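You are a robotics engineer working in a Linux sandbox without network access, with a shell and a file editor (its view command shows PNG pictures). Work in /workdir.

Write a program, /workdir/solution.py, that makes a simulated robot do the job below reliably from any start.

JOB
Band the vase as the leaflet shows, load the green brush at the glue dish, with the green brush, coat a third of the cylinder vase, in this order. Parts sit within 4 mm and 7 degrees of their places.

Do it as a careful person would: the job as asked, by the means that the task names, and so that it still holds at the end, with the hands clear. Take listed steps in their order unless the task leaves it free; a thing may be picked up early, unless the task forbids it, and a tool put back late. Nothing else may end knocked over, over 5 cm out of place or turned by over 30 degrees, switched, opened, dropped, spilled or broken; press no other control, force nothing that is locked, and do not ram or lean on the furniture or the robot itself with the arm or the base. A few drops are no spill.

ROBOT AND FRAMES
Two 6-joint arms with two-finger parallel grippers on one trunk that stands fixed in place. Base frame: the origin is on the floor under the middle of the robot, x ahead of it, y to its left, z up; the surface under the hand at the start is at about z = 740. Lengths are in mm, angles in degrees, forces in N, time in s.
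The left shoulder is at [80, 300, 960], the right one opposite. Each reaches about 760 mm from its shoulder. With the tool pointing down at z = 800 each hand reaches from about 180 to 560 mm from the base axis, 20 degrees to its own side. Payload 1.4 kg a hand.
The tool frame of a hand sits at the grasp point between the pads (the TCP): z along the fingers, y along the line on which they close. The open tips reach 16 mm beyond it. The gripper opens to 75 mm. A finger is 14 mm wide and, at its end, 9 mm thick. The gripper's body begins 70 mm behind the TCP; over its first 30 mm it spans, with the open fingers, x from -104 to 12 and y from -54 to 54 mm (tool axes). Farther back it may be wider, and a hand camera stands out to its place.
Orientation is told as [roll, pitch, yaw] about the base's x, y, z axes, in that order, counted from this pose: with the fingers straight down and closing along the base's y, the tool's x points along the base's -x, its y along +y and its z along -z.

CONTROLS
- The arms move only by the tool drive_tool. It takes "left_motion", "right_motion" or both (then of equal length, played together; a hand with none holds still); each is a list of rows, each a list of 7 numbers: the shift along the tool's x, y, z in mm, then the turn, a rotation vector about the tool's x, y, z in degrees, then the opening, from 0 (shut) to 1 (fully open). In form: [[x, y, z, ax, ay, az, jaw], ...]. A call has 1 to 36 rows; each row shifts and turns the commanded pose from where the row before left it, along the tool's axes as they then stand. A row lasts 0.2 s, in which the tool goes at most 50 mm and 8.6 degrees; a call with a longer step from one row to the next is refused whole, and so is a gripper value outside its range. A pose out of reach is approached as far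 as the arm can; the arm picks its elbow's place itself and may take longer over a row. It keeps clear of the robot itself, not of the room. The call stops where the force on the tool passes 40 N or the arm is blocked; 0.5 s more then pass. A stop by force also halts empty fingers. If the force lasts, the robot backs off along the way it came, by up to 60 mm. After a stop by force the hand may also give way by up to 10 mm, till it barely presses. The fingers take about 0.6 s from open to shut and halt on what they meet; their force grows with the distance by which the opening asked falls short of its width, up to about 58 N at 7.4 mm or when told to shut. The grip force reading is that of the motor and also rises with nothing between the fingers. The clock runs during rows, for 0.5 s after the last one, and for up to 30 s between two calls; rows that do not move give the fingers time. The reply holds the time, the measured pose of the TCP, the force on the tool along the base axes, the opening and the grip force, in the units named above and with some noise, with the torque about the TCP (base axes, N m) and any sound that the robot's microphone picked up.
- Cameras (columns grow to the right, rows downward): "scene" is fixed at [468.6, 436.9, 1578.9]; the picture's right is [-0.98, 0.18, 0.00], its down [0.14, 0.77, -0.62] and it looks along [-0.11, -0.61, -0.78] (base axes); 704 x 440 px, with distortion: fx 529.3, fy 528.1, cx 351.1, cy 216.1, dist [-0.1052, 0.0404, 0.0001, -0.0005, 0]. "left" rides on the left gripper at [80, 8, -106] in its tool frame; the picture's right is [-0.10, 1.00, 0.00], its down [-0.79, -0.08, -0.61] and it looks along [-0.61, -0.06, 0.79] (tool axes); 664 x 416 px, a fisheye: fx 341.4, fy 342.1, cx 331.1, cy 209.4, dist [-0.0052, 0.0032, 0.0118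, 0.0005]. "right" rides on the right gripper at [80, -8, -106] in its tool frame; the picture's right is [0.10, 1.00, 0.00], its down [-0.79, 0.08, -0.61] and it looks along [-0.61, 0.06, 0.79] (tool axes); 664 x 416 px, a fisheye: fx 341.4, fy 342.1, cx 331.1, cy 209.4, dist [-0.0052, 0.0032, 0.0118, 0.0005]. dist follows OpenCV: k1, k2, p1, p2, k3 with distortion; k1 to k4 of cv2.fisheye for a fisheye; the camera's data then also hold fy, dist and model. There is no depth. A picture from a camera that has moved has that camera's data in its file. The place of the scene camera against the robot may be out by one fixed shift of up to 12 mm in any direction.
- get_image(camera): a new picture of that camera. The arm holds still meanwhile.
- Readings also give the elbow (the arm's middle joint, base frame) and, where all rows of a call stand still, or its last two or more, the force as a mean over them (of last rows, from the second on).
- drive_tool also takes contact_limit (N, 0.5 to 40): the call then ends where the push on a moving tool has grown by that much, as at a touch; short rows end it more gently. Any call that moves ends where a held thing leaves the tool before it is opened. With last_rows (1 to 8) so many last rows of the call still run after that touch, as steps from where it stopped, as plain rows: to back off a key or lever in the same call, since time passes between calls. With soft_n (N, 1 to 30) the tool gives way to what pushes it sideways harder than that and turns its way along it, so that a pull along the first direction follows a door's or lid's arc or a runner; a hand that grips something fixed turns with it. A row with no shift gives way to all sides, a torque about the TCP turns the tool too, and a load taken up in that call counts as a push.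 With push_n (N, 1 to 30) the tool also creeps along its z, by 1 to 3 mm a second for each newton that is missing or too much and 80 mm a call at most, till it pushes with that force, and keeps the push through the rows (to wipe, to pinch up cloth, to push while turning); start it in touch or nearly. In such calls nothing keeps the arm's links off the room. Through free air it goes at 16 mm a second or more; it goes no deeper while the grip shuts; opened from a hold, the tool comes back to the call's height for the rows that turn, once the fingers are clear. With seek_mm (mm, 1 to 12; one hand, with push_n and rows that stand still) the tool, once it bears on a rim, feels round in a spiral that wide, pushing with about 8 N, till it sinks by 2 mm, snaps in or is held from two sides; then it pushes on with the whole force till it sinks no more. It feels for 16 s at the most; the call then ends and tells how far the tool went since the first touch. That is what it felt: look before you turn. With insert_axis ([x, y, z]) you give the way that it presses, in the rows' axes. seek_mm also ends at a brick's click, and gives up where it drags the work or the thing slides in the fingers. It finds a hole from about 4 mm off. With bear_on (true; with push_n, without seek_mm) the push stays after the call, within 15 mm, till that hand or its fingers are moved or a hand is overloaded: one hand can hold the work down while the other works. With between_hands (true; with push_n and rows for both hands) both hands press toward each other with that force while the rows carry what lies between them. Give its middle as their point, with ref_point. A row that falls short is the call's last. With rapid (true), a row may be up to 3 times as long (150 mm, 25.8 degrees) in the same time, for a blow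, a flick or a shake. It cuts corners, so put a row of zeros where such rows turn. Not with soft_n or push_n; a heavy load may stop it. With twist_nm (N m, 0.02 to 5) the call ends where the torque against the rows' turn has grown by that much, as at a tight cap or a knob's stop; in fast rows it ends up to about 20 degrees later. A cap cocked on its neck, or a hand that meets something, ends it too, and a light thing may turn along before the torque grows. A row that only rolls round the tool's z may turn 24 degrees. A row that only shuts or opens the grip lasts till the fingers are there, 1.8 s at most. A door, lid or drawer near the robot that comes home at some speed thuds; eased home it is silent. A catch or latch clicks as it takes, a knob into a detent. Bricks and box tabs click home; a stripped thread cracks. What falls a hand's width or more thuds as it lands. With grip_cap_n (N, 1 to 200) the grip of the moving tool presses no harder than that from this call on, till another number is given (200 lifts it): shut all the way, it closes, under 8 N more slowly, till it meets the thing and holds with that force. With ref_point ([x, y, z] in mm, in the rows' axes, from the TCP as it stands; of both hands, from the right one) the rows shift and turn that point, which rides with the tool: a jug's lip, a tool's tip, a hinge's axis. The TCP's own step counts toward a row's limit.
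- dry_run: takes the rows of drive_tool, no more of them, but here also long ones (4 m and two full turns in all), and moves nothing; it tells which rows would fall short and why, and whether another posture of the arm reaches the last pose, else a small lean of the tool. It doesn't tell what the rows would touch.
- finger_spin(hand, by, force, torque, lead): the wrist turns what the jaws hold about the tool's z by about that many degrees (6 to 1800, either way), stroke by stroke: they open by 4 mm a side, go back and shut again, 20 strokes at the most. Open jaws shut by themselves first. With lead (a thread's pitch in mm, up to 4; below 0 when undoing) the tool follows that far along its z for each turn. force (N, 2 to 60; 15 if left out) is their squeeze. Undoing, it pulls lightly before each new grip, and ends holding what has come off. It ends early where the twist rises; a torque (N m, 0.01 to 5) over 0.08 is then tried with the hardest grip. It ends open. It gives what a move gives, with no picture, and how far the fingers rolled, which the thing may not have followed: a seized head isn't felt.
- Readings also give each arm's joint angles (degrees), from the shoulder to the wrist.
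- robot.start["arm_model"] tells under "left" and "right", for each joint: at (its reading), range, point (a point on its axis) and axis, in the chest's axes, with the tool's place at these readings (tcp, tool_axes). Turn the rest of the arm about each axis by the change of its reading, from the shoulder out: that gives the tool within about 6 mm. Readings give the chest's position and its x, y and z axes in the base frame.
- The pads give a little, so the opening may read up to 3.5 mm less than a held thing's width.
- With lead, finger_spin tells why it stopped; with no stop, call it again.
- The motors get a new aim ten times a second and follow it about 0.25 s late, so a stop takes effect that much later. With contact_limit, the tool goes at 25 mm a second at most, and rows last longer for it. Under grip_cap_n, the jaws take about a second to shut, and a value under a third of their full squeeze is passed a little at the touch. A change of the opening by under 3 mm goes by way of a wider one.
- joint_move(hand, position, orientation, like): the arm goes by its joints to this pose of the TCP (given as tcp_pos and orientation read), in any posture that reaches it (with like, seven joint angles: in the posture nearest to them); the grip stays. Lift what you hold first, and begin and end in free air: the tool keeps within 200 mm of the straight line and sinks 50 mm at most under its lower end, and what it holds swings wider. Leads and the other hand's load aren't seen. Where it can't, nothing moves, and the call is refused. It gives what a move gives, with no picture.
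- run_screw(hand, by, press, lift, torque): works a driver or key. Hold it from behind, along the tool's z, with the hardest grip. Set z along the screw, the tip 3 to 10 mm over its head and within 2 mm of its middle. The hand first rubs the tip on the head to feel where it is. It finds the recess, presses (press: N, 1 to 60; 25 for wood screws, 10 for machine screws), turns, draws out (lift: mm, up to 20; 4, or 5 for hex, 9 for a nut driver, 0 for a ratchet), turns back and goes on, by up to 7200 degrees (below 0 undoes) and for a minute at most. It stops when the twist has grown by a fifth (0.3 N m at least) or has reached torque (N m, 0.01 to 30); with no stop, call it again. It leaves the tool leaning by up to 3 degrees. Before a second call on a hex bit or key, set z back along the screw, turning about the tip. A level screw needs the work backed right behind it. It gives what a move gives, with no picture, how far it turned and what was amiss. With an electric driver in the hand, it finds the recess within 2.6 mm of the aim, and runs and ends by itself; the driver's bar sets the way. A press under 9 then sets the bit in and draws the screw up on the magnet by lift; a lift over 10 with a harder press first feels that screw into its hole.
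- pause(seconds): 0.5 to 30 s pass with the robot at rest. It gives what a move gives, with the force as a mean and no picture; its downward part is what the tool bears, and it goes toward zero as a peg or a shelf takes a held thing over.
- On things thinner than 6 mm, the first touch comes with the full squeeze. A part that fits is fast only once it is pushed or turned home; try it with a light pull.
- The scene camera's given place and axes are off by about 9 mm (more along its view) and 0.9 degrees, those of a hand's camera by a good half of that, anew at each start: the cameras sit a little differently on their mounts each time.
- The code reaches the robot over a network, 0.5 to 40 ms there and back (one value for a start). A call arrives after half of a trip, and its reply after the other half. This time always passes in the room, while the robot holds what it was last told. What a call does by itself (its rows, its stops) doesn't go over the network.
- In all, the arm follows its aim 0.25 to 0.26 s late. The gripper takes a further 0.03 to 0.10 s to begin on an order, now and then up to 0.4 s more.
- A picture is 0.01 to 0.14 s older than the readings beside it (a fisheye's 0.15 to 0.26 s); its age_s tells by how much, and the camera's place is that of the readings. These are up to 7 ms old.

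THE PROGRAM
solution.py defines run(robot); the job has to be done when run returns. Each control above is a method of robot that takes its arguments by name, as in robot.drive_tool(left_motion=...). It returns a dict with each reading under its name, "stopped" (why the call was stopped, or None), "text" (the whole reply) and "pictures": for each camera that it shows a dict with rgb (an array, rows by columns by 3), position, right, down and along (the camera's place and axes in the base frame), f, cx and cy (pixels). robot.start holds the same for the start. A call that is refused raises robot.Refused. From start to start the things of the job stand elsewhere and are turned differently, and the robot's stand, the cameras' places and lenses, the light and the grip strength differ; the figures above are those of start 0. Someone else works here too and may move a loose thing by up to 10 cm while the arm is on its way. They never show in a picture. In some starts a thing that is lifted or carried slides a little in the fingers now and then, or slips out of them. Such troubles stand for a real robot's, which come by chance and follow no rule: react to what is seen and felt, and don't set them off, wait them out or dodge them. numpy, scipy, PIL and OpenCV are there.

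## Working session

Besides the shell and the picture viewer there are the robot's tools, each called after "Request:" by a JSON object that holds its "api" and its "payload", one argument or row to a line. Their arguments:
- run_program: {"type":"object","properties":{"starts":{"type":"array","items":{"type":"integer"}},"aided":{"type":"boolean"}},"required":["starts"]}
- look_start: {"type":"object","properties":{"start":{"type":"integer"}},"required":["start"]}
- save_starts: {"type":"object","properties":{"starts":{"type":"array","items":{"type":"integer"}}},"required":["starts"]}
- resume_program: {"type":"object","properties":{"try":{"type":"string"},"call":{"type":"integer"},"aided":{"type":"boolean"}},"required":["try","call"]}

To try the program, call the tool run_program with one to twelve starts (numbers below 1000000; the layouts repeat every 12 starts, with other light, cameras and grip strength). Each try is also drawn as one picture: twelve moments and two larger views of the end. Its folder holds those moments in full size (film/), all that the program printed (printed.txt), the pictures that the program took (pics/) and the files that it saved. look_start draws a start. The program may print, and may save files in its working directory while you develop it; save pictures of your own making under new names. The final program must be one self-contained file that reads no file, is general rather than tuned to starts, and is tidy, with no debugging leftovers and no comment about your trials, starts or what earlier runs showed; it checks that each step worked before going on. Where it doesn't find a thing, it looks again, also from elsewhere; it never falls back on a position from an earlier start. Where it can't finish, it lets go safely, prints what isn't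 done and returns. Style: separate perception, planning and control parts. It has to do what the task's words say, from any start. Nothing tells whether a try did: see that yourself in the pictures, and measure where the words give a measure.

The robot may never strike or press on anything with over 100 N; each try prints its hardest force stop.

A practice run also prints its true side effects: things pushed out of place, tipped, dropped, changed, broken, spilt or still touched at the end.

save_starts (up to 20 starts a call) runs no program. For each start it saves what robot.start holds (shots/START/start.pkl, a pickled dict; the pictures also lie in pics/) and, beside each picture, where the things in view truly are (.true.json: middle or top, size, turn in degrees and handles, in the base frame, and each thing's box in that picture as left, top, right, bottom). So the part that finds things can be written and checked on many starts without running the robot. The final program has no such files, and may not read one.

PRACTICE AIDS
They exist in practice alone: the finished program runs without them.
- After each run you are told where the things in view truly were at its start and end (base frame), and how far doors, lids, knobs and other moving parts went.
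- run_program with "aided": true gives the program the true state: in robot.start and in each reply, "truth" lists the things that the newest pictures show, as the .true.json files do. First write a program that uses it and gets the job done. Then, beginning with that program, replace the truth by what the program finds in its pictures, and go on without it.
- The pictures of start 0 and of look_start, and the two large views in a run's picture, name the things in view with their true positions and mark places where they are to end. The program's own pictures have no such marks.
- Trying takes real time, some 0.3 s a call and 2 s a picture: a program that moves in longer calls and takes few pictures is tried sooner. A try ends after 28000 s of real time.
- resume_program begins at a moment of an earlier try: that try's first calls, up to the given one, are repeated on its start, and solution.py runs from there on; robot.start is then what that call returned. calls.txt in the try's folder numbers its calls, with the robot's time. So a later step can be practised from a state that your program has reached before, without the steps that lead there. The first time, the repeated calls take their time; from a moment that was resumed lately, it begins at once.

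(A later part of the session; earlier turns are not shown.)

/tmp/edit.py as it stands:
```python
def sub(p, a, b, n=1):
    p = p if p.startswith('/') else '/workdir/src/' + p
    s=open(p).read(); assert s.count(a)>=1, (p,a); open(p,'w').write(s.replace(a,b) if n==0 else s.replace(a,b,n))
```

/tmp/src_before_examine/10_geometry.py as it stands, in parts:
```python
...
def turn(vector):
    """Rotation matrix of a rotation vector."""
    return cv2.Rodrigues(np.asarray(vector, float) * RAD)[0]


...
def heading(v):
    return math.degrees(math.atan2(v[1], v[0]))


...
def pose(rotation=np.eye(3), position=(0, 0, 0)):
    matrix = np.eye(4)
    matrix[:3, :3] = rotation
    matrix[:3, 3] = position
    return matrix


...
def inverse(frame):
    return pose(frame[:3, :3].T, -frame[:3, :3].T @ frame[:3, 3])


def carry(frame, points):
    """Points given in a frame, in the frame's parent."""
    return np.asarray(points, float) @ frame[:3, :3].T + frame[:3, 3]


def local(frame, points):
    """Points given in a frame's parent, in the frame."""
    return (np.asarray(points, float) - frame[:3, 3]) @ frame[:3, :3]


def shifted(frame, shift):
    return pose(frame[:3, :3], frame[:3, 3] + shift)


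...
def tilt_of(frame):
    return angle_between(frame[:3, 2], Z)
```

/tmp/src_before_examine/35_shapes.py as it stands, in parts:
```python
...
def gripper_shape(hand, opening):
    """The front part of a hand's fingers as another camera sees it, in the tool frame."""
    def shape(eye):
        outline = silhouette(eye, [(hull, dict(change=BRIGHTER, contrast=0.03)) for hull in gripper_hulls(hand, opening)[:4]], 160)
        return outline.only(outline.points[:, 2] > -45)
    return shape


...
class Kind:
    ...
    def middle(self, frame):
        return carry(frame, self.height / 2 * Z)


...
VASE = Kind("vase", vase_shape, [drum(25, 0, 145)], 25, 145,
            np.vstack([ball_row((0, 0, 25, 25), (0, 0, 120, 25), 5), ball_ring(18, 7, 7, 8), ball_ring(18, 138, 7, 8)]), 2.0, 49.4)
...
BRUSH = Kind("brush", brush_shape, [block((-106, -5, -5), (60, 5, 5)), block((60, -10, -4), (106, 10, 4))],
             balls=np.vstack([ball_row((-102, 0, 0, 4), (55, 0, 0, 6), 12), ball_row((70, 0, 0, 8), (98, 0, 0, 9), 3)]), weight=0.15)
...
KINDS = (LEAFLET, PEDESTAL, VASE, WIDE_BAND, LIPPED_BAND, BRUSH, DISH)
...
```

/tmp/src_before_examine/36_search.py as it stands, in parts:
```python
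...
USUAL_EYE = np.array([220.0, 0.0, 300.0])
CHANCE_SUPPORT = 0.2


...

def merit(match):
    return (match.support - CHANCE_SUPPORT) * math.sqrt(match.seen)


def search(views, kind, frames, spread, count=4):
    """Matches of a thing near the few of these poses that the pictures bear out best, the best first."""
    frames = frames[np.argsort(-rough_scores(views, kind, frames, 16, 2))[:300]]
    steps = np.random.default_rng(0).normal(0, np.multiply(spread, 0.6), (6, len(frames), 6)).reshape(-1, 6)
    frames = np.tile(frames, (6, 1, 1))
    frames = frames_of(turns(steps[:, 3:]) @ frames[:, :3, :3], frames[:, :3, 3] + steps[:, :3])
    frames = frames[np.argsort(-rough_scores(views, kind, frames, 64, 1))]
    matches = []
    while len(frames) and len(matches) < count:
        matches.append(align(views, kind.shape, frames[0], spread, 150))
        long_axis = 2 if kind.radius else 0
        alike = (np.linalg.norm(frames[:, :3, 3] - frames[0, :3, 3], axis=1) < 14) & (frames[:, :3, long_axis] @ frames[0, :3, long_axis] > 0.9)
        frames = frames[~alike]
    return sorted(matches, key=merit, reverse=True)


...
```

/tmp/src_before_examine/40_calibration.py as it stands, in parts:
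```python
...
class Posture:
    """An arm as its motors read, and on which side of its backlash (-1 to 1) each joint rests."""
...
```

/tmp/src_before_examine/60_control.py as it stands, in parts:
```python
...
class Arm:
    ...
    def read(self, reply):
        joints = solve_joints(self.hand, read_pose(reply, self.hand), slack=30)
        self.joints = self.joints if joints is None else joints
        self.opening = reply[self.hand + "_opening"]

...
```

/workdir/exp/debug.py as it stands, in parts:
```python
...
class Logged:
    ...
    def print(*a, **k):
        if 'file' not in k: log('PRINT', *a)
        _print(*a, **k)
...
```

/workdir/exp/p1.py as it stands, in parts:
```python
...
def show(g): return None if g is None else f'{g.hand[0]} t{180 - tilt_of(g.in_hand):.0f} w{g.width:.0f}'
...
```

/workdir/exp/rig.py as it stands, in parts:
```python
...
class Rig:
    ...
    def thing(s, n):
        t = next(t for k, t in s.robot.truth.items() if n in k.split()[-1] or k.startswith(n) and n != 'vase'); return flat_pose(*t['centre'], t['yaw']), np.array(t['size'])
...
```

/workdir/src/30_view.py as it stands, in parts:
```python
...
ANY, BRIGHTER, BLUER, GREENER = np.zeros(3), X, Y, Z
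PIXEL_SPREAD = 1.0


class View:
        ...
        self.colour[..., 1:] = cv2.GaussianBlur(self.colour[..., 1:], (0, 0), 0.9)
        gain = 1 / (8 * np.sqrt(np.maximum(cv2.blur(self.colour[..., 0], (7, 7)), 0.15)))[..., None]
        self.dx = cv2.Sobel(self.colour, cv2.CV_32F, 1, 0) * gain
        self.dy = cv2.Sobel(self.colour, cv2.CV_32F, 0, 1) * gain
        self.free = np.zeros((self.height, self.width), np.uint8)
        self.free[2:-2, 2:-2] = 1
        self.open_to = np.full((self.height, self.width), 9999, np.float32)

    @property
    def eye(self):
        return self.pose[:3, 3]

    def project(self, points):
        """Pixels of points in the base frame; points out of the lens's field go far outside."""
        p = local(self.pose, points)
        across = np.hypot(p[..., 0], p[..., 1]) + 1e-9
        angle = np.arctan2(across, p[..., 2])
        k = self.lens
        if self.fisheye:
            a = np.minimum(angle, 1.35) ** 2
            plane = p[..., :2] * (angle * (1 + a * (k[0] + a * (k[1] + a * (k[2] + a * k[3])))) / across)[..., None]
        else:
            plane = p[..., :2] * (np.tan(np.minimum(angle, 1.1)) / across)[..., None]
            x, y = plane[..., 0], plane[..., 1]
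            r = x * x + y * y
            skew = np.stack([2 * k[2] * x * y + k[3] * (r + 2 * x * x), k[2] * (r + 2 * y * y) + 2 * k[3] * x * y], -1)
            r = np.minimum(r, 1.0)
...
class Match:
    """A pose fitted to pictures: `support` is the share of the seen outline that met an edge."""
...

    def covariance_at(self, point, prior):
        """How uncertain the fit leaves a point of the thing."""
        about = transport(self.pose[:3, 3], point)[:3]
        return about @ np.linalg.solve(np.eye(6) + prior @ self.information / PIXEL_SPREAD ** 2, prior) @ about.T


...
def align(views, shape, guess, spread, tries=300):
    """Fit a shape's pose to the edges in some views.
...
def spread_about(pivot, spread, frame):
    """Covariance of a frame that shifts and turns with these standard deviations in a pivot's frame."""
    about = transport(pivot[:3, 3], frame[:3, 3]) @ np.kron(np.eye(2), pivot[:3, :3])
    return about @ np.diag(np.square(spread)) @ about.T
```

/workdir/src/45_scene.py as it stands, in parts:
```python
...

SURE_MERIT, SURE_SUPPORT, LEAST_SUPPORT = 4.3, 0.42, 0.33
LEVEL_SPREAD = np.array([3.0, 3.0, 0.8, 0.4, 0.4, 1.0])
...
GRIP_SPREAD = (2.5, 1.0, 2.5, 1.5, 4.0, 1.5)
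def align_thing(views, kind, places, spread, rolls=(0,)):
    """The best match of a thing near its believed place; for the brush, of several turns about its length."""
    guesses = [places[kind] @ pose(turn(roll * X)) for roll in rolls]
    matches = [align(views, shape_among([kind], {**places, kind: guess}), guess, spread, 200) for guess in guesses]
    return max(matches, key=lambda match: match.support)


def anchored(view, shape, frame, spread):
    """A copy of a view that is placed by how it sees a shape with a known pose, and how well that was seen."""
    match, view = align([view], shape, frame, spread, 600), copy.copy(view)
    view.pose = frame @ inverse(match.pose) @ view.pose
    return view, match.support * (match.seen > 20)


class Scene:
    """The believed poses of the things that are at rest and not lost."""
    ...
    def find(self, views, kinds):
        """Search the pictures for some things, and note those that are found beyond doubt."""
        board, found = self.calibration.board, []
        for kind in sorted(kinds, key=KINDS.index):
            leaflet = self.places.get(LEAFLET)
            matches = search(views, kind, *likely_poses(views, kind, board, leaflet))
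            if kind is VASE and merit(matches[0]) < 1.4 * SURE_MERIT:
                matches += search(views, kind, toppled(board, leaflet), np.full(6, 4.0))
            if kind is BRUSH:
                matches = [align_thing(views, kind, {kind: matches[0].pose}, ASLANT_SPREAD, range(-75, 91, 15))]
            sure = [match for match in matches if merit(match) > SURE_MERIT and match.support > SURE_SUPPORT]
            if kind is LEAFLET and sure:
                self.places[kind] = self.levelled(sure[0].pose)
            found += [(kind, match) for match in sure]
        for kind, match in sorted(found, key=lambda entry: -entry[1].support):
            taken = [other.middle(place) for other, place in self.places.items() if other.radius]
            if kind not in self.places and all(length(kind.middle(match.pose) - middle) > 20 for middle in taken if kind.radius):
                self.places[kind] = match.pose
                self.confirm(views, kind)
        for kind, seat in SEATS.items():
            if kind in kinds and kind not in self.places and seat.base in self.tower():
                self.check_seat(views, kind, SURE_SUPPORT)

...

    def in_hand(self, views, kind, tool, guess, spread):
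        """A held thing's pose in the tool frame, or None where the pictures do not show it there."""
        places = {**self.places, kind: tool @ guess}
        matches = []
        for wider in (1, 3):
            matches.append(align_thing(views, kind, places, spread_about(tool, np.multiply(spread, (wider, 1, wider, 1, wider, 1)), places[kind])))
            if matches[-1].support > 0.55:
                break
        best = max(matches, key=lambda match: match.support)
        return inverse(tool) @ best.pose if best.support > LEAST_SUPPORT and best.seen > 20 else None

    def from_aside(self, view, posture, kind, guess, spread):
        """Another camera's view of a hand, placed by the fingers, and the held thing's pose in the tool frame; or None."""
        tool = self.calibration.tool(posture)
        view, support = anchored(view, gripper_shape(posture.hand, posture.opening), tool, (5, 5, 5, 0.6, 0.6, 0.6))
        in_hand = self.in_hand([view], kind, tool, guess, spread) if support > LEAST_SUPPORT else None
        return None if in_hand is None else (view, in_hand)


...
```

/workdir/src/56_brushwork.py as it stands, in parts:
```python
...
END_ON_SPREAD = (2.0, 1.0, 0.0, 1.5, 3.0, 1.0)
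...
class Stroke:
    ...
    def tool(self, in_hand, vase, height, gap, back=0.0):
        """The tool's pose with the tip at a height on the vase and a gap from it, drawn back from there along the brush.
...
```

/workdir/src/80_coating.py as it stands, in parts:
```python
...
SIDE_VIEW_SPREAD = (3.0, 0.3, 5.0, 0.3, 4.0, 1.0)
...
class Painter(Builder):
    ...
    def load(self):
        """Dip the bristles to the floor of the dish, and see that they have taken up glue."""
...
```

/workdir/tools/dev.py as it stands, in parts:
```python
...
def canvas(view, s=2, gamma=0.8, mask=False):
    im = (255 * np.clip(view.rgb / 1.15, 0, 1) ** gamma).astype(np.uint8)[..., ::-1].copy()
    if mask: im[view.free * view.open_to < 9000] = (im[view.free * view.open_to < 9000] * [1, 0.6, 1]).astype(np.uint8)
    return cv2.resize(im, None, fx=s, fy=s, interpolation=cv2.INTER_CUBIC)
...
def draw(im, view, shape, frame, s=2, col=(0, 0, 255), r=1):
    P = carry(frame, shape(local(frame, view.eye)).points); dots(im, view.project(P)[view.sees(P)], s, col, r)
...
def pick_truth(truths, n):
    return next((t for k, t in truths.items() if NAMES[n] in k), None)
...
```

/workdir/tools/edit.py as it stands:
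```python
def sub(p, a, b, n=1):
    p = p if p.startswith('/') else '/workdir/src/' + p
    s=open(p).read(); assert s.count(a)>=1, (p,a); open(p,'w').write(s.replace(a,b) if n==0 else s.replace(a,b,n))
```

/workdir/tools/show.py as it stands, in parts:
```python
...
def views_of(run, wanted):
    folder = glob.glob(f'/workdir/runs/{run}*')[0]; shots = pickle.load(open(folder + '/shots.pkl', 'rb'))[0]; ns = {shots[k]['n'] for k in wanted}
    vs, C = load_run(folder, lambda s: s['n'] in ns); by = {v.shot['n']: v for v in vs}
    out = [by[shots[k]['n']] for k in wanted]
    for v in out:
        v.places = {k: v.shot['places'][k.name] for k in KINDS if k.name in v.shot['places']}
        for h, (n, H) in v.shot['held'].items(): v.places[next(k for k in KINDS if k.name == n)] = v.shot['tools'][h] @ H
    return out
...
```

```bash
cd /workdir; cp -r src /tmp/src_before_ctx; cat > /tmp/e1.py <<'EOF'
exec(open('/workdir/tools/edit.py').read())
sub('30_view.py', 'PIXEL_SPREAD = 1.0\n', 'PIXEL_SPREAD, CHANCE_SUPPORT = 1.0, 0.2\n')
sub('36_search.py', 'CHANCE_SUPPORT = 0.2\n', '')
sub('30_view.py', '''    def covariance_at(self, point, prior):''', '''    @property
    def evidence(self):
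        """How many more outline points met an edge than would by chance; it ranks rival poses of one thing."""
        return (self.support - CHANCE_SUPPORT) * self.seen

    @property
    def merit(self):
        """How far the match stands out from chance."""
        return self.evidence / math.sqrt(self.seen + 1e-9)

    def covariance_at(self, point, prior):''')
sub('36_search.py', '''def merit(match):
    return (match.support - CHANCE_SUPPORT) * math.sqrt(match.seen)


''', '')
sub('36_search.py', 'sorted(matches, key=merit, reverse=True)', 'sorted(matches, key=lambda match: -match.merit)')
sub('45_scene.py', 'merit(matches[0])', 'matches[0].merit')
sub('45_scene.py', 'merit(match)', 'match.merit')
sub('45_scene.py', '''    return max(matches, key=lambda match: match.support)
''', '''    return max(matches, key=lambda match: match.evidence)
''')
s = open('/workdir/src/45_scene.py').read()
a = s.index('    def in_hand(self, views'); b = s.index('    def from_aside')
s = s[:a] + '''    def in_hand(self, views, kind, tool, guess, spread):
        """A held thing's pose in the tool frame, or None where the pictures do not show it there."""
        def fit(in_hand):
            places = {**self.places, kind: tool @ in_hand}
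            return align_thing(views, kind, places, spread_about(tool, spread, places[kind]))

        best = fit(guess)
        for _ in range(3):
            if best.support > FIRM_SUPPORT and kind is not VASE:
                break
            start = inverse(tool) @ best.pose if best.support > LEAST_SUPPORT else guess
            rival = max(map(fit, slips(kind, start)), key=lambda match: match.evidence)
            if rival.evidence < 1.08 * best.evidence + 1:
                break
            best = rival
        return inverse(tool) @ best.pose if best.support > LEAST_SUPPORT and best.seen > 20 else None

''' + s[b:]
s = s.replace('''def anchored(''', '''def slips(kind, in_hand):
    """Poses in the tool frame to which a held thing may have slid or turned."""
    axis = in_hand[:3, 2 if kind.radius else 0]
    shifts = [distance * way for distance in (-16, -8, 8, 16) for way in (axis, np.cross(axis, Y))]
    shifts += [-distance * axis for distance in range(24, 57, 8) if kind is VASE]
    pivots = [pose(turn(angle * Y)) @ in_hand for angle in (-24, -12, 12, 24)]
    rolls = [in_hand @ pose(turn(angle * X)) for angle in (-45, -30, -15, 15, 30, 45) if kind is BRUSH]
    return [shifted(in_hand, shift) for shift in shifts] + pivots + rolls


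def anchored(''')
s = s.replace('SURE_MERIT, SURE_SUPPORT, LEAST_SUPPORT = 4.3, 0.42, 0.33', 'SURE_MERIT, FIRM_SUPPORT, SURE_SUPPORT, LEAST_SUPPORT = 4.3, 0.6, 0.42, 0.33')
open('/workdir/src/45_scene.py', 'w').write(s)
EOF
python /tmp/e1.py; grep -n "merit" src/*.py tools/*.py exp/debug.py | cut -c1-160
cat > tools/t_hand.py <<'EOF'
# t_hand.py RUN [kind] : chains in_hand over a run's own-camera pictures and compares with the truth
import sys; args = sys.argv[1:]; sys.argv = ['x']; __name__ = 'm'; exec(open('/workdir/tools/show.py').read())
run = args[0]; only = args[1] if len(args) > 1 else ''
for line in args[2:]: exec(line)
folder = glob.glob(f'/workdir/runs/{run}*')[0]; shots = pickle.load(open(folder + '/shots.pkl', 'rb'))[0]
import re
log = open(folder + '/log.txt').read(); used = [int(n) for n in re.findall(r' in_hand \(V(\d+)\)', log)]
KEY = {'pedestal': 'pedestal', 'vase': 'cylinder', 'wide band': 'wide', 'lipped band': 'lipped', 'brush': 'green'}
_at = align_thing; LAST = []
def align_thing(*a, **k):
    m = _at(*a, **k); LAST.append(m); return m
chain = {}; off = np.zeros(3)
for n in used:
    s = shots[n]
    hands = [h for h in s['held'] if h == s['cam']] or list(s['held'])
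    h = hands[0]; name, H = s['held'][h]
    if only and only not in name: continue
    v = views_of(run, [n])[0]; kind = next(x for x in KINDS if x.name == name); tool = s['tools'][h]
    T = v.truths; b = pick_truth(T, 'board'); off = np.r_[s['board'][:2, 3] - b['centre'][:2], 0]
    t = next(t for k, t in T.items() if KEY[name] in k and 'leaflet' not in k and 'board' not in k)
    fresh = any(x['name'] == t['name'] for x in s['truth'] or [])
    sc = Scene(); sc.calibration = v.cal; sc.places = {k: p for k, p in v.places.items() if k is not kind}
    if (name, h) not in chain or chain.get('last') != (name, h): chain[name, h] = H
    chain['last'] = (name, h); LAST.clear(); t0 = time.process_time()
    if h == s['cam']:
        got = sc.in_hand([v], kind, tool, chain[name, h], END_ON_SPREAD if kind is BRUSH and h == 'left' else GRIP_SPREAD)
    else:
        r = sc.from_aside(v, Posture(**s['postures'][h]), kind, chain[name, h], SIDE_VIEW_SPREAD); got = r and r[1]
    t0 = time.process_time() - t0
    if got is not None: chain[name, h] = got
    P = tool @ chain[name, h]; c = local(tool, np.array(t['centre']) + off); m = max(LAST, key=lambda m: m.evidence) if LAST else Match(P)
    roll = heading(chain[name, h][:2, 2]) if kind is BRUSH else 0
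    print(f"V{n:<3} {name[:6]:6} {h[0]}{'*' if h != s['cam'] else ' '} {'ok ' if got is not None else 'NO '} true {c.round(0)}{'' if fresh else '?'} now {kind.middle(chain[name, h]).round(0)} was {kind.middle(H).round(0)} tilt {t['tilt']:.0f}/{min(tilt_of(P), 180 - tilt_of(P)):.0f} roll {roll:.0f} open {s['postures'][h]['opening']} first s{LAST[0].support if LAST else 0:.2f} e{LAST[0].evidence if LAST else 0:.0f} best s{m.support:.2f} e{m.evidence:.0f} fits {len(LAST)} {t0:.1f}s")
EOF
for s in 62 64 65 63; do echo == $s; python tools/t_hand.py 033_start$s | cut -c1-200; done
```

```text
src/30_view.py:189:    def merit(self):
src/36_search.py:135:    return sorted(matches, key=lambda match: -match.merit)
src/45_scene.py:91:            if kind is VASE and matches[0].merit < 1.4 * SURE_MERIT:
src/45_scene.py:95:            sure = [match for match in matches if match.merit > SURE_MERIT and match.support > SURE_SUPPORT]
== 62
V8   pedest r  ok  true [17.  1. 23.] now [14.  0. 21.] was [15. -0. 24.] tilt 0/1 roll 0 open 61.6 first s0.55 e26 best s0.55 e27 fits 13 0.9s
V9   pedest r  ok  true [17.  0. 23.] now [15.  0. 21.] was [14.  0. 21.] tilt 1/0 roll 0 open 61.6 first s0.55 e26 best s0.55 e26 fits 13 0.9s
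V13  vase   r  ok  true [41. -0. 35.] now [37.  0. 34.] was [ 9. -0.  9.] tilt 0/1 roll 0 open 49.1 first s0.61 e16 best s0.79 e25 fits 35 2.0s
V14  vase   r  ok  true [45. -0. 38.] now [31.  0. 50.] was [12.  0.  9.] tilt 2/2 roll 0 open 49.1 first s0.74 e20 best s0.81 e28 fits 35 2.1s
V18  vase   r  ok  true [46. -0. 38.] now [30.  0. 49.] was [11.  0.  8.] tilt 4/4 roll 0 open 49.1 first s0.78 e25 best s0.77 e25 fits 18 1.1s
V22  vase   r  ok  true [47.  1. 38.] now [31.  0. 50.] was [11.  0.  8.] tilt 4/5 roll 0 open 49.1 first s0.65 e20 best s0.79 e22 fits 18 1.1s
V26  vase   r  ok  true [47.  0. 38.] now [31.  0. 50.] was [13.  0.  9.] tilt 4/5 roll 0 open 49.1 first s0.66 e20 best s0.79 e22 fits 18 1.1s
V30  vase   r  ok  true [47. -0. 38.] now [31.  0. 50.] was [13.  0.  9.] tilt 4/5 roll 0 open 49.1 first s0.66 e20 best s0.78 e21 fits 18 1.0s
V34  vase   r  ok  true [47. -1. 33.] now [33.  1. 45.] was [12.  0.  9.] tilt 11/12 roll 0 open 49.1 first s0.73 e22 best s0.80 e23 fits 18 1.0s
== 64
V8   vase   r  ok  true [32.  3. 46.] now [30.  0. 45.] was [ 7. -0. 17.] tilt 2/3 roll 0 open 49.2 first s0.48 e16 best s0.71 e34 fits 35 2.1s
V9   vase   r  ok  true [32.  2. 47.] now [30.  0. 45.] was [16.  0. 19.] tilt 3/3 roll 0 open 49.2 first s0.75 e38 best s0.75 e38 fits 18 1.2s
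V29  vase   r  ok  true [41.  1. 42.] now [38.  0. 38.] was [16.  0. 18.] tilt 6/6 roll 0 open 49.2 first s0.85 e36 best s0.86 e36 fits 18 1.1s
V71  wide b r  ok  true [-9. 25. 27.] now [-10.  27.  25.] was [-13.  27.  23.] tilt 5/5 roll 0 open 1.2 first s0.95 e46 best s0.95 e46 fits 1 0.1s
V72  wide b r  ok  true [-10.  27.  27.] now [-11.  28.  27.] was [-10.  27.  25.] tilt 2/1 roll 0 open 1.1 first s0.94 e45 best s0.94 e45 fits 1 0.1s
V76  wide b r  NO  true [-2. -1.  9.] now [-11.  28.  27.] was [-4. -0. 10.] tilt 0/32 roll 0 open 56.4 first s0.06 e-11 best s0.10 e-7 fits 25 1.5s
V77  wide b r  NO  true [-2.  0. 11.] now [-11.  28.  27.] was [-4.  0.  9.] tilt 0/31 roll 0 open 56.4 first s0.05 e-12 best s0.07 e-10 fits 25 1.6s
V89  lipped r  ok  true [-6. -3. 12.] now [-5.  0. 11.] was [-5. -0. 13.] tilt 0/0 roll 0 open 56.7 first s0.49 e24 best s0.48 e27 fits 25 1.5s
V90  lipped r  ok  true [-6. -1. 14.] now [-3.  0. 12.] was [-5.  0. 12.] tilt 3/3 roll 0 open 55.7 first s0.46 e24 best s0.47 e25 fits 13 0.8s
== 65
V8   pedest r  ok  true [14. -3. 24.] now [12.  0. 22.] was [11. -0. 24.] tilt 0/0 roll 0 open 61.8 first s0.55 e26 best s0.55 e26 fits 13 0.9s
V14  pedest l  ok  true [10. -0. 27.] now [ 9. -0. 27.] was [ 8. -0. 28.] tilt 8/8 roll 0 open 62.0 first s0.54 e42 best s0.54 e42 fits 13 1.0s
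V15  pedest l  ok  true [11. -0. 30.] now [10. -0. 28.] was [ 9. -0. 27.] tilt 0/0 roll 0 open 61.6 first s0.54 e42 best s0.55 e43 fits 13 1.0s
V19  vase   r  ok  true [29. -1. 40.] now [28.  0. 37.] was [ 9. -0. 18.] tilt 1/0 roll 0 open 49.0 first s0.39 e13 best s0.77 e35 fits 52 3.4s
V20  vase   r  ok  true [30. -2. 39.] now [28.  0. 37.] was [17.  0. 17.] tilt 2/2 roll 0 open 49.0 first s0.80 e37 best s0.80 e37 fits 18 1.3s
V70  vase   r  ok  true [57. -2.  5.] now [53.  0.  3.] was [24.  0. 23.] tilt 44/44 roll 0 open 49.0 first s0.06 e-8 best s0.91 e20 fits 52 3.3s
V76  vase   r  ok  true [56.  0.  1.] now [53.  0.  2.] was [41.  1. 13.] tilt 2/2 roll 0 open 49.0 first s0.61 e12 best s0.61 e12 fits 18 1.1s
V81  vase   r  ok  true [60. -4.  3.] now [57.  0.  3.] was [46. -1.  7.] tilt 0/0 roll 0 open 49.0 first s0.62 e12 best s0.62 e12 fits 18 1.1s
== 63
V8   vase   r  ok  true [ 9.  1. 16.] now [ 5. -0. 13.] was [ 7.  0. 14.] tilt 1/0 roll 0 open 49.0 first s0.60 e22 best s0.60 e22 fits 18 1.2s
V9   vase   r  ok  true [10.  4. 17.] now [ 5.  0. 13.] was [ 5. -0. 13.] tilt 1/1 roll 0 open 49.0 first s0.66 e25 best s0.66 e26 fits 18 1.2s
V23  wide b l  ok  true [6. 1. 9.] now [ 3.  0. 10.] was [ 4. -0. 11.] tilt 1/1 roll 0 open 56.4 first s0.36 e13 best s0.36 e13 fits 13 1.0s
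V24  wide b l  ok  true [ 6. -0. 10.] now [ 5. -0.  9.] was [5. 0. 7.] tilt 2/2 roll 0 open 56.4 first s0.58 e30 best s0.58 e30 fits 13 1.0s
V42  lipped r  ok  true [ 3. -0. 11.] now [ 1.  0. 10.] was [ 2. -0. 10.] tilt 13/13 roll 0 open 56.5 first s0.37 e15 best s0.37 e15 fits 13 0.9s
V43  lipped r  ok  true [ 4.  1. 10.] now [ 2. -0.  9.] was [-1. -0.  9.] tilt 24/23 roll 0 open 56.5 first s0.50 e27 best s0.50 e27 fits 13 0.8s
V73  lipped r  ok  true [ 5. -0. 10.] now [ 1. -0.  9.] was [ 2. -4.  9.] tilt 27/27 roll 0 open 56.3 first s0.48 e24 best s0.48 e24 fits 13 0.9s
```

```bash
cd /workdir; python - <<'EOF'
exec(open('/workdir/tools/edit.py').read())
sub('/workdir/tools/t_hand.py', "chain.get('last') != (name, h): chain[name, h] = H\n    chain['last'] = (name, h)", "chain.get('last') != (name, h) or abs(chain['o'] - s['postures'][h]['opening']) > 5: chain[name, h] = H\n    chain['o'] = s['postures'][h]['opening']; chain['last'] = (name, h)")
EOF
(python tools/t_hand.py 033_start67 brush > /tmp/a67.txt; python tools/t_hand.py 033_start70 brush > /tmp/a70.txt) & python tools/t_hand.py 033_start61 brush > /tmp/a61.txt; wait; for s in 67 70 61; do echo == $s; cut -c1-200 /tmp/a$s.txt | head -42; done
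```

```text
== 67
V51  brush  r  ok  true [-4. -1. 17.] now [-7. -0. 18.] was [-2.  0. 19.] tilt 2/2 roll 177 open 10.2 first s0.65 e20 best s0.65 e20 fits 1 0.1s
V52  brush  r  ok  true [-6.  1. 14.] now [-7. -1. 18.] was [-7. -0. 18.] tilt 69/71 roll 175 open 10.2 first s0.55 e15 best s0.59 e16 fits 19 1.4s
V55  brush  l  ok  true [-10.  -0.  62.] now [-11.  -0.  61.] was [-12.   0.  61.] tilt 69/70 roll -90 open 7.6 first s0.63 e20 best s0.63 e20 fits 1 0.1s
V56  brush  l* ok  true [-9. -1. 65.] now [-11.  -0.  61.] was [-11.  -0.  61.] tilt 78/89 roll -90 open 6.9 first s0.60 e33 best s0.60 e33 fits 1 0.1s
V57  brush  l  ok  true [-9. -1. 65.] now [-11.  -1.  61.] was [-10.  -0.  60.] tilt 78/75 roll -106 open 6.9 first s0.49 e13 best s0.74 e23 fits 19 1.3s
V58  brush  l  ok  true [-8. -2. 59.] now [-11.  -0.  61.] was [-10.  -0.  60.] tilt 79/76 roll -106 open 6.9 first s0.63 e18 best s0.63 e18 fits 1 0.1s
V59  brush  l* ok  true [-9. -3. 63.] now [-11.  -0.  60.] was [-8.  1. 60.] tilt 77/75 roll -106 open 6.9 first s0.64 e36 best s0.64 e36 fits 1 0.2s
V60  brush  l  ok  true [-9. -3. 64.] now [-11.  -1.  60.] was [-10.   1.  60.] tilt 77/75 roll -105 open 6.9 first s0.62 e18 best s0.62 e18 fits 1 0.1s
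V61  brush  l  ok  true [-9.  1. 62.] now [-10.  -2.  60.] was [-10.   0.  60.] tilt 57/67 roll -106 open 6.9 first s0.65 e20 best s0.65 e20 fits 1 0.1s
V62  brush  l  ok  true [-9.  1. 63.] now [-10.  -1.  60.] was [-9. -0. 60.] tilt 61/59 roll -121 open 6.5 first s0.55 e14 best s0.66 e20 fits 19 1.2s
V63  brush  l  ok  true [-9.  0. 63.] now [-11.  -1.  60.] was [-8.  0. 59.] tilt 53/52 roll -121 open 6.5 first s0.74 e23 best s0.74 e23 fits 1 0.1s
V64  brush  l  ok  true [-9. -0. 63.] now [-10.  -1.  60.] was [-8.  0. 59.] tilt 60/60 roll -120 open 6.5 first s0.61 e18 best s0.61 e18 fits 1 0.1s
V65  brush  l  ok  true [-8.  1. 64.] now [-10.  -1.  60.] was [-11.  -0.  60.] tilt 46/49 roll -122 open 6.4 first s0.73 e23 best s0.73 e23 fits 1 0.1s
V66  brush  l  ok  true [-9. -1. 64.] now [-9. -1. 60.] was [-11.  -0.  60.] tilt 53/55 roll -122 open 6.4 first s0.82 e28 best s0.82 e28 fits 1 0.1s
V67  brush  l  ok  true [-7. -1. 66.] now [-7. -0. 59.] was [-11.  -0.  60.] tilt 46/48 roll -124 open 6.1 first s0.81 e28 best s0.81 e28 fits 1 0.1s
V68  brush  l  ok  true [-7. -1. 66.] now [-7. -0. 60.] was [-11.  -0.  60.] tilt 47/49 roll -124 open 6.1 first s0.71 e23 best s0.71 e23 fits 1 0.1s
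V69  brush  l  ok  true [-8. -2. 67.] now [-7. -0. 59.] was [-9.  0. 59.] tilt 47/48 roll -125 open 6.1 first s0.80 e28 best s0.80 e28 fits 1 0.1s
V70  brush  l  ok  true [-9. -2. 67.] now [-7. -0. 59.] was [-9.  0. 59.] tilt 48/48 roll -125 open 6.1 first s0.82 e28 best s0.82 e28 fits 1 0.1s
V71  brush  l* ok  true [-7. -2. 65.] now [-10.  -1.  65.] was [-10.  -1.  59.] tilt 58/59 roll -124 open 6.1 first s0.51 e28 best s0.53 e30 fits 19 1.6s
V72  brush  l  ok  true [-7. -2. 65.] now [-9. -1. 65.] was [-10.  -1.  64.] tilt 58/59 roll -125 open 6.1 first s0.74 e26 best s0.74 e26 fits 1 0.1s
V73  brush  l* ok  true [-7. -1. 66.] now [-9. -1. 66.] was [-10.  -1.  64.] tilt 57/59 roll -124 open 6.1 first s0.54 e30 best s0.54 e30 fits 19 1.5s
V74  brush  l  ok  true [-7. -1. 66.] now [-11.  -1.  66.] was [-9. -1. 61.] tilt 57/59 roll -124 open 6.1 first s0.82 e29 best s0.82 e29 fits 1 0.1s
V75  brush  l  ok  true [-4. -2. 62.] now [-10.  -1.  66.] was [-13.  -1.  61.] tilt 59/61 roll -125 open 6.0 first s0.61 e20 best s0.61 e20 fits 1 0.1s
V76  brush  l  ok  true [-4. -3. 65.] now [-10.  -1.  66.] was [-13.  -1.  61.] tilt 43/44 roll -125 open 6.0 first s0.61 e19 best s0.61 e19 fits 1 0.1s
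V79  brush  r  ok  true [-8.  1.  5.] now [-6.  0.  6.] was [-9.  0. 12.] tilt 43/35 roll -109 open 8.6 first s0.38 e7 best s0.51 e13 fits 37 2.4s
V80  brush  r  ok  true [-7. -1.  9.] now [-6.  0.  6.] was [-11.  -1.   4.] tilt 35/45 roll -109 open 8.6 first s0.52 e13 best s0.57 e14 fits 19 1.3s
== 70
V52  brush  r  ok  true [ 9.  2. 13.] now [11. -0.  7.] was [9. 0. 8.] tilt 5/2 roll -160 open 10.1 first s0.80 e23 best s0.80 e23 fits 1 0.1s
V53  brush  r  ok  true [ 8. -0. 11.] now [12. -0.  6.] was [11. -0.  7.] tilt 38/42 roll -168 open 10.1 first s0.69 e20 best s0.69 e20 fits 1 0.1s
V56  brush  l  ok  true [-13.  -0.  67.] now [-19.  -0.  79.] was [-13.   0.  62.] tilt 37/41 roll -90 open 7.3 first s0.51 e16 best s0.60 e23 fits 19 1.3s
V57  brush  l* ok  true [-13.  -1.  69.] now [-16.  -1.  68.] was [-15.  -0.  63.] tilt 86/90 roll -89 open 7.3 first s0.57 e32 best s0.59 e33 fits 19 1.6s
V58  brush  l  ok  true [-13.  -1.  69.] now [-15.  -1.  70.] was [-17.  -2.  69.] tilt 86/89 roll -89 open 7.3 first s0.59 e22 best s0.68 e27 fits 19 1.4s
V59  brush  l  ok  true [-13.  -1.  66.] now [-12.   0.  71.] was [-16.  -1.  69.] tilt 81/90 roll -89 open 6.5 first s0.61 e22 best s0.61 e22 fits 1 0.1s
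V60  brush  l* ok  true [-14.  -2.  69.] now [-16.  -1.  68.] was [-13.   0.  69.] tilt 78/76 roll -103 open 6.5 first s0.49 e25 best s0.59 e35 fits 37 3.1s
V61  brush  l  ok  true [-14.  -2.  69.] now [-16.  -1.  68.] was [-16.  -1.  68.] tilt 78/76 roll -104 open 6.5 first s0.72 e25 best s0.72 e25 fits 1 0.1s
V62  brush  l  ok  true [-15.   0.  69.] now [-6. -0. 72.] was [-14.  -1.  69.] tilt 70/76 roll -104 open 6.4 first s0.54 e17 best s0.58 e22 fits 37 2.6s
V63  brush  l  ok  true [-15.  -0.  68.] now [-16.  -1. 102.] was [-13.  -2.  69.] tilt 51/68 roll -104 open 6.0 first s0.48 e18 best s0.55 e28 fits 55 3.7s
V64  brush  l  ok  true [-13.  -1.  68.] now [-19.  -1. 102.] was [-12.  -1.  69.] tilt 57/44 roll -135 open 6.0 first s0.48 e20 best s0.62 e28 fits 19 1.3s
V65  brush  l  ok  true [-13.  -1.  70.] now [-20.  -1. 102.] was [-14.   0.  69.] tilt 46/48 roll -120 open 6.0 first s0.50 e21 best s0.55 e25 fits 37 2.5s
V66  brush  l  ok  true [-13.  -0.  69.] now [-20.  -1. 102.] was [-12.  -0.  69.] tilt 53/54 roll -120 open 6.0 first s0.54 e25 best s0.53 e25 fits 19 1.3s
V67  brush  l  ok  true [-13.  -0.  70.] now [-20.  -0. 102.] was [-11.  -0.  69.] tilt 46/48 roll -119 open 6.0 first s0.55 e25 best s0.64 e27 fits 19 1.3s
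V68  brush  l  ok  true [-12.  -1.  69.] now [-20.  -0. 102.] was [-11.  -0.  69.] tilt 52/54 roll -119 open 6.0 first s0.56 e25 best s0.57 e27 fits 19 1.3s
V69  brush  l  ok  true [-11.  -0.  70.] now [-17.  -0. 104.] was [-11.  -0.  69.] tilt 45/48 roll -119 open 5.9 first s0.47 e19 best s0.47 e22 fits 37 2.5s
V70  brush  l  ok  true [-12.   0.  70.] now [-19.   0. 104.] was [-9. -0. 69.] tilt 51/54 roll -119 open 5.9 first s0.49 e22 best s0.53 e23 fits 19 1.3s
V71  brush  l  ok  true [-11.   0.  70.] now [-8. -0. 85.] was [-8. -0. 69.] tilt 46/49 roll -118 open 5.9 first s0.43 e17 best s0.57 e26 fits 55 3.3s
V72  brush  l  ok  true [-14.   1.  71.] now [-7.  0. 85.] was [-8. -0. 69.] tilt 71/76 roll -119 open 5.9 first s0.58 e27 best s0.58 e27 fits 19 1.2s
V73  brush  l* ok  true [-11.  -2.  70.] now [-13.  -0.  70.] was [-14.   1.  69.] tilt 56/61 roll -120 open 5.9 first s0.59 e34 best s0.60 e34 fits 19 1.2s
V74  brush  l  ok  true [-12.  -2.  70.] now [-14.  -1.  70.] was [-14.   1.  71.] tilt 56/61 roll -120 open 5.9 first s0.70 e26 best s0.70 e26 fits 1 0.0s
V75  brush  l  ok  true [-12.  -1.  69.] now [-13.  -0.  70.] was [-12.  -0.  71.] tilt 63/66 roll -122 open 5.9 first s0.62 e20 best s0.62 e20 fits 1 0.1s
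V76  brush  l* ok  true [-11.  -0.  70.] now [-13.  -0.  68.] was [-10.  -0.  71.] tilt 55/59 roll -122 open 5.9 first s0.61 e35 best s0.61 e35 fits 1 0.1s
V77  brush  l  ok  true [-12.  -0.  70.] now [-13.  -0.  68.] was [-13.  -0.  68.] tilt 55/59 roll -122 open 5.9 first s0.66 e23 best s0.66 e23 fits 1 0.1s
V78  brush  l  ok  true [-11.  -1.  70.] now [-13.   0.  68.] was [-15.  -0.  68.] tilt 63/65 roll -123 open 5.9 first s0.64 e21 best s0.64 e21 fits 1 0.1s
V79  brush  l* ok  true [-11.  -1.  71.] now [-12.  -0.  69.] was [-11.   0.  69.] tilt 54/58 roll -123 open 5.9 first s0.59 e33 best s0.60 e34 fits 19 1.3s
V80  brush  l  ok  true [-12.  -0.  71.] now [-12.  -0.  69.] was [-12.   0.  70.] tilt 54/57 roll -124 open 5.9 first s0.77 e29 best s0.77 e29 fits 1 0.1s
V81  brush  l  ok  true [-11.   1.  72.] now [-15.  -1.  85.] was [-13.  -1.  70.] tilt 64/67 roll -126 open 5.9 first s0.59 e21 best s0.63 e24 fits 19 1.0s
V82  brush  l* ok  true [-12.  -1.  71.] now [-15.  -1.  72.] was [-13.  -1.  71.] tilt 54/56 roll -125 open 5.9 first s0.58 e35 best s0.58 e36 fits 19 1.4s
V83  brush  l  ok  true [-12.  -1.  72.] now [-15.  -1.  73.] was [-15.  -1.  72.] tilt 54/56 roll -125 open 5.9 first s0.61 e21 best s0.61 e21 fits 1 0.1s
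V84  brush  l  ok  true [-12.  -0.  70.] now [-10.   0.  65.] was [-13.  -1.  73.] tilt 62/63 roll -126 open 5.9 first s0.57 e19 best s0.72 e26 fits 19 0.9s
V85  brush  l* ok  true [-11.   0.  72.] now [-10.  -0.  70.] was [-12.   0.  73.] tilt 53/56 roll -125 open 5.9 first s0.55 e34 best s0.55 e35 fits 19 1.4s
V86  brush  l  ok  true [-11.   0.  72.] now [-12.  -0.  70.] was [-10.   0.  70.] tilt 53/55 roll -126 open 5.9 first s0.71 e28 best s0.71 e28 fits 1 0.0s
== 61
V97  brush  r  ok  true [1. 2. 6.] now [ 2. -1.  2.] was [3. 0. 3.] tilt 4/2 roll -178 open 10.6 first s0.60 e15 best s0.63 e16 fits 19 1.3s
V98  brush  r  ok  true [ 1. -2.  6.] now [ 2. -1.  1.] was [ 2. -1.  2.] tilt 35/36 roll -177 open 10.6 first s0.67 e18 best s0.67 e18 fits 1 0.1s
V101 brush  l  ok  true [-17.   2.  59.] now [-15.   0.  61.] was [-14.   0.  62.] tilt 36/34 roll -89 open 7.2 first s0.71 e24 best s0.71 e24 fits 1 0.1s
V102 brush  l* ok  true [-14.   0.  62.] now [-14.   1.  58.] was [-15.   0.  61.] tilt 94/90 roll -90 open 7.2 first s0.63 e36 best s0.63 e36 fits 1 0.2s
V103 brush  l  ok  true [-14.   0.  62.] now [-14.  -0.  58.] was [-14.   1.  58.] tilt 94/89 roll -89 open 7.2 first s0.65 e22 best s0.65 e22 fits 1 0.1s
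V104 brush  l  ok  true [-16.  -1.  64.] now [-13.   0.  58.] was [-14.  -0.  58.] tilt 93/89 roll -89 open 7.2 first s0.67 e22 best s0.67 e22 fits 1 0.1s
V105 brush  l* ok  true [-13.   0.  63.] now [-14.   1.  58.] was [-13.   1.  58.] tilt 93/90 roll -90 open 7.2 first s0.65 e37 best s0.65 e37 fits 1 0.1s
V106 brush  l  ok  true [-13.   0.  63.] now [-14.  -0.  58.] was [-14.   1.  58.] tilt 93/90 roll -89 open 7.2 first s0.63 e21 best s0.63 e21 fits 1 0.1s
V107 brush  l  ok  true [-14.   1.  63.] now [-13.   0.  58.] was [-14.  -0.  58.] tilt 94/88 roll -90 open 7.4 first s0.56 e17 best s0.56 e17 fits 19 1.3s
V108 brush  l  ok  true [-14.   0.  62.] now [-13.   0.  58.] was [-13.   0.  58.] tilt 84/83 roll -90 open 7.2 first s0.62 e20 best s0.62 e20 fits 1 0.1s
V109 brush  l  ok  true [-14.   1.  61.] now [-13.   1.  58.] was [-13.   0.  58.] tilt 91/90 roll -90 open 7.4 first s0.69 e23 best s0.69 e23 fits 1 0.1s
V110 brush  l  ok  true [-14.   2.  62.] now [-14.   0.  57.] was [-14.   1.  58.] tilt 78/78 roll -90 open 7.4 first s0.80 e28 best s0.80 e28 fits 1 0.1s
V111 brush  l  ok  true [-14.   1.  62.] now [-14.   0.  57.] was [-14.   0.  58.] tilt 86/86 roll -91 open 7.4 first s0.69 e22 best s0.69 e22 fits 1 0.1s
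V112 brush  l  ok  true [-16.   2.  63.] now [-14.   0.  57.] was [-14.   0.  57.] tilt 75/75 roll -90 open 7.4 first s0.78 e27 best s0.78 e27 fits 1 0.1s
V113 brush  l  ok  true [-16.   1.  63.] now [-14.   0.  57.] was [-14.   0.  58.] tilt 82/82 roll -90 open 7.4 first s0.76 e25 best s0.76 e25 fits 1 0.1s
V114 brush  l  ok  true [-16.   2.  62.] now [-14.   0.  57.] was [-14.   0.  57.] tilt 75/76 roll -90 open 7.4 first s0.68 e21 best s0.68 e21 fits 1 0.1s
V115 brush  l  ok  true [-16.   1.  62.] now [-14.   0.  57.] was [-15.   0.  57.] tilt 82/82 roll -90 open 7.4 first s0.63 e19 best s0.63 e19 fits 1 0.1s
V116 brush  l  ok  true [-16.   1.  61.] now [-14.   0.  57.] was [-14.   0.  57.] tilt 75/76 roll -90 open 7.4 first s0.59 e17 best s0.59 e17 fits 19 1.3s
V117 brush  l* ok  true [-15.  -0.  63.] now [-16.   1.  58.] was [-14.   0.  57.] tilt 89/90 roll -91 open 7.4 first s0.60 e33 best s0.60 e34 fits 19 1.6s
V118 brush  l  ok  true [-15.   1.  62.] now [-15.   0.  58.] was [-16.   1.  58.] tilt 88/89 roll -91 open 7.4 first s0.73 e25 best s0.73 e25 fits 1 0.1s
V119 brush  l  ok  true [-18.  -1.  64.] now [-16.   1.  58.] was [-15.   0.  58.] tilt 89/89 roll -92 open 7.4 first s0.62 e19 best s0.62 e19 fits 1 0.1s
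V120 brush  l* ok  true [-15.   1.  63.] now [-16.   1.  58.] was [-15.   1.  58.] tilt 88/88 roll -92 open 7.4 first s0.61 e35 best s0.61 e35 fits 1 0.1s
V121 brush  l  ok  true [-15.   1.  63.] now [-16.  -0.  58.] was [-16.   1.  58.] tilt 88/87 roll -92 open 7.4 first s0.70 e22 best s0.70 e22 fits 1 0.1s
V122 brush  l  ok  true [-16.   3.  61.] now [-13.   0.  58.] was [-16.   0.  58.] tilt 96/84 roll -92 open 7.4 first s0.65 e22 best s0.65 e22 fits 1 0.1s
V123 brush  l  ok  true [-17.   2.  62.] now [-12.   0.  58.] was [-13.   0.  58.] tilt 96/84 roll -93 open 7.4 first s0.58 e19 best s0.60 e19 fits 19 1.3s
V124 brush  l  ok  true [-16.   1.  61.] now [-14.   1.  58.] was [-12.   0.  58.] tilt 87/72 roll -107 open 7.4 first s0.48 e14 best s0.55 e16 fits 37 2.6s
V125 brush  l  ok  true [-15.   1.  62.] now [-17.   0.  57.] was [-13.   0.  58.] tilt 98/84 roll -107 open 7.4 first s0.54 e14 best s0.55 e15 fits 19 1.2s
V126 brush  l  ok  true [-14.   1.  61.] now [-16.  -0.  58.] was [-12.  -1.  58.] tilt 91/89 roll -93 open 7.4 first s0.57 e16 best s0.70 e22 fits 19 1.2s
V127 brush  l  ok  true [-14.   1.  61.] now [-15.   0.  58.] was [-15.  -0.  58.] tilt 98/82 roll -93 open 7.4 first s0.64 e20 best s0.64 e20 fits 1 0.1s
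V128 brush  l  ok  true [-16.   0.  62.] now [-15.   0.  58.] was [-15.   0.  58.] tilt 95/85 roll -94 open 7.4 first s0.81 e28 best s0.81 e28 fits 1 0.1s
V129 brush  l  ok  true [-16.   1.  62.] now [-15.  -0.  58.] was [-15.   0.  58.] tilt 102/79 roll -94 open 7.4 first s0.76 e25 best s0.76 e25 fits 1 0.1s
V130 brush  l  ok  true [-17.   0.  61.] now [-15.   0.  58.] was [-15.   0.  58.] tilt 95/85 roll -94 open 7.4 first s0.79 e27 best s0.79 e27 fits 1 0.1s
V131 brush  l  ok  true [-17.   1.  61.] now [-15.   0.  58.] was [-15.   0.  58.] tilt 97/84 roll -94 open 7.4 first s0.80 e28 best s0.80 e28 fits 1 0.1s
V132 brush  l* ok  true [-16.   0.  63.] now [-17.   1.  58.] was [-15.   0.  58.] tilt 87/86 roll -95 open 7.3 first s0.59 e33 best s0.61 e34 fits 19 1.6s
V133 brush  l  ok  true [-16.   0.  63.] now [-17.  -0.  58.] was [-17.   1.  58.] tilt 87/86 roll -95 open 7.3 first s0.66 e22 best s0.66 e22 fits 1 0.1s
V134 brush  l  ok  true [-20.  -2.  64.] now [-17.   0.  58.] was [-17.  -0.  58.] tilt 86/85 roll -95 open 7.3 first s0.65 e20 best s0.65 e20 fits 1 0.1s
V135 brush  l* ok  true [-16.   0.  62.] now [-17.   1.  57.] was [-17.   0.  58.] tilt 86/83 roll -97 open 7.3 first s0.58 e32 best s0.60 e34 fits 19 1.6s
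V136 brush  l  ok  true [-16.   0.  62.] now [-16.   0.  57.] was [-17.   1.  57.] tilt 86/83 roll -97 open 7.3 first s0.70 e22 best s0.70 e22 fits 1 0.1s
V137 brush  l  ok  true [-20.  -2.  64.] now [-17.   0.  57.] was [-16.   0.  57.] tilt 86/84 roll -97 open 7.3 first s0.61 e18 best s0.61 e18 fits 1 0.1s
V138 brush  l* ok  true [-17.   1.  62.] now [-17.   1.  58.] was [-17.   0.  57.] tilt 86/83 roll -97 open 7.3 first s0.59 e33 best s0.60 e33 fits 19 1.7s
V139 brush  l  ok  true [-16.   1.  63.] now [-17.   0.  58.] was [-17.   1.  58.] tilt 86/83 roll -97 open 7.3 first s0.71 e22 best s0.71 e22 fits 1 0.1s
V140 brush  l  ok  true [-19.   3.  63.] now [-18.   1.  66.] was [-17.   0.  58.] tilt 80/76 roll -98 open 7.3 first s0.52 e14 best s0.63 e19 fits 37 2.5s
```

```bash
cd /workdir; cat > /tmp/t_side.py <<'EOF'
import sys; args = sys.argv[1:]; sys.argv = ['x']; __name__ = 'm'; exec(open('/workdir/tools/show.py').read())
tiles = []
for a in args:
    run, n = a.split(':'); v = views_of('033_start' + run, [int(n)])[0]; s = v.shot; H = s['held']['left'][1]; P = Posture(**s['postures']['left'])
    sc = Scene(); sc.calibration = v.cal; tool = v.cal.tool(P); shape = gripper_shape('left', P.opening)
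    v.open_to[:] = 9999
    w, sup = anchored(v, shape, tool, (5, 5, 5, 0.6, 0.6, 0.6))
    print(a, 'anchor', sup, 'eye in tool', local(tool, v.eye).round(1), local(tool, w.eye).round(1))
    for dz in (-8, -4, 0, 4, 8):
        G = shifted(H, dz * Z); m = align([w], brush_shape, tool @ G, spread_about(tool, (3, 0.3, 1.5, 0.3, 4, 1), tool @ G), 200); print('  dz', dz, (inverse(tool) @ m.pose)[:3, 3].round(1), f'{m.support:.2f} {m.seen}')
    m = align([w], brush_shape, tool @ H, spread_about(tool, (3, 8, 6, 1.5, 4, 1), tool @ H), 1000); print('  free', (inverse(tool) @ m.pose)[:3, 3].round(1), f'{m.support:.2f} {m.seen}')
    im = canvas(w, 4); draw(im, w, shape, tool, 4, (0, 255, 0), 1); draw(im, w, brush_shape, tool @ H, 4, (0, 0, 255), 1)
    u = np.round(w.project(carry(tool, 60 * Z)) * 4).astype(int); tiles.append(cv2.copyMakeBorder(im, 800, 800, 800, 800, 0)[u[1] + 800 - 260:u[1] + 800 + 260, u[0]:u[0] + 1600])
cv2.imwrite('/tmp/side.png', np.vstack(tiles))
EOF
python /tmp/t_side.py 61:102 70:57
```

```text
61:102 anchor 0.6911573190147573 eye in tool [ -60.5 -243.1   27. ] [ -60.2 -240.    22.8]
  dz -8 [-14.3  -0.5  56.2] 0.48 106
  dz -4 [-14.4   0.4  57.7] 0.49 107
  dz 0 [-14.4   0.7  58.2] 0.49 107
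  dz 4 [-15.    0.   60.5] 0.36 106
  dz 8 [-16.4   0.   67.7] 0.26 106
  free [-15.2  -4.3  57.1] 0.53 106
70:57 anchor 0.6200735044721315 eye in tool [ -73.2 -236.4   30.1] [ -72.4 -238.7   29. ]
  dz -8 [-12.3  -0.4  54.7] 0.24 106
  dz -4 [-13.2  -0.5  57.9] 0.29 106
  dz 0 [-15.1  -0.8  64. ] 0.35 106
  dz 4 [-16.4  -1.6  68.1] 0.46 107
  dz 8 [-16.4  -1.5  68.3] 0.45 107
  free [-18.6 -13.6  64.2] 0.58 106
```

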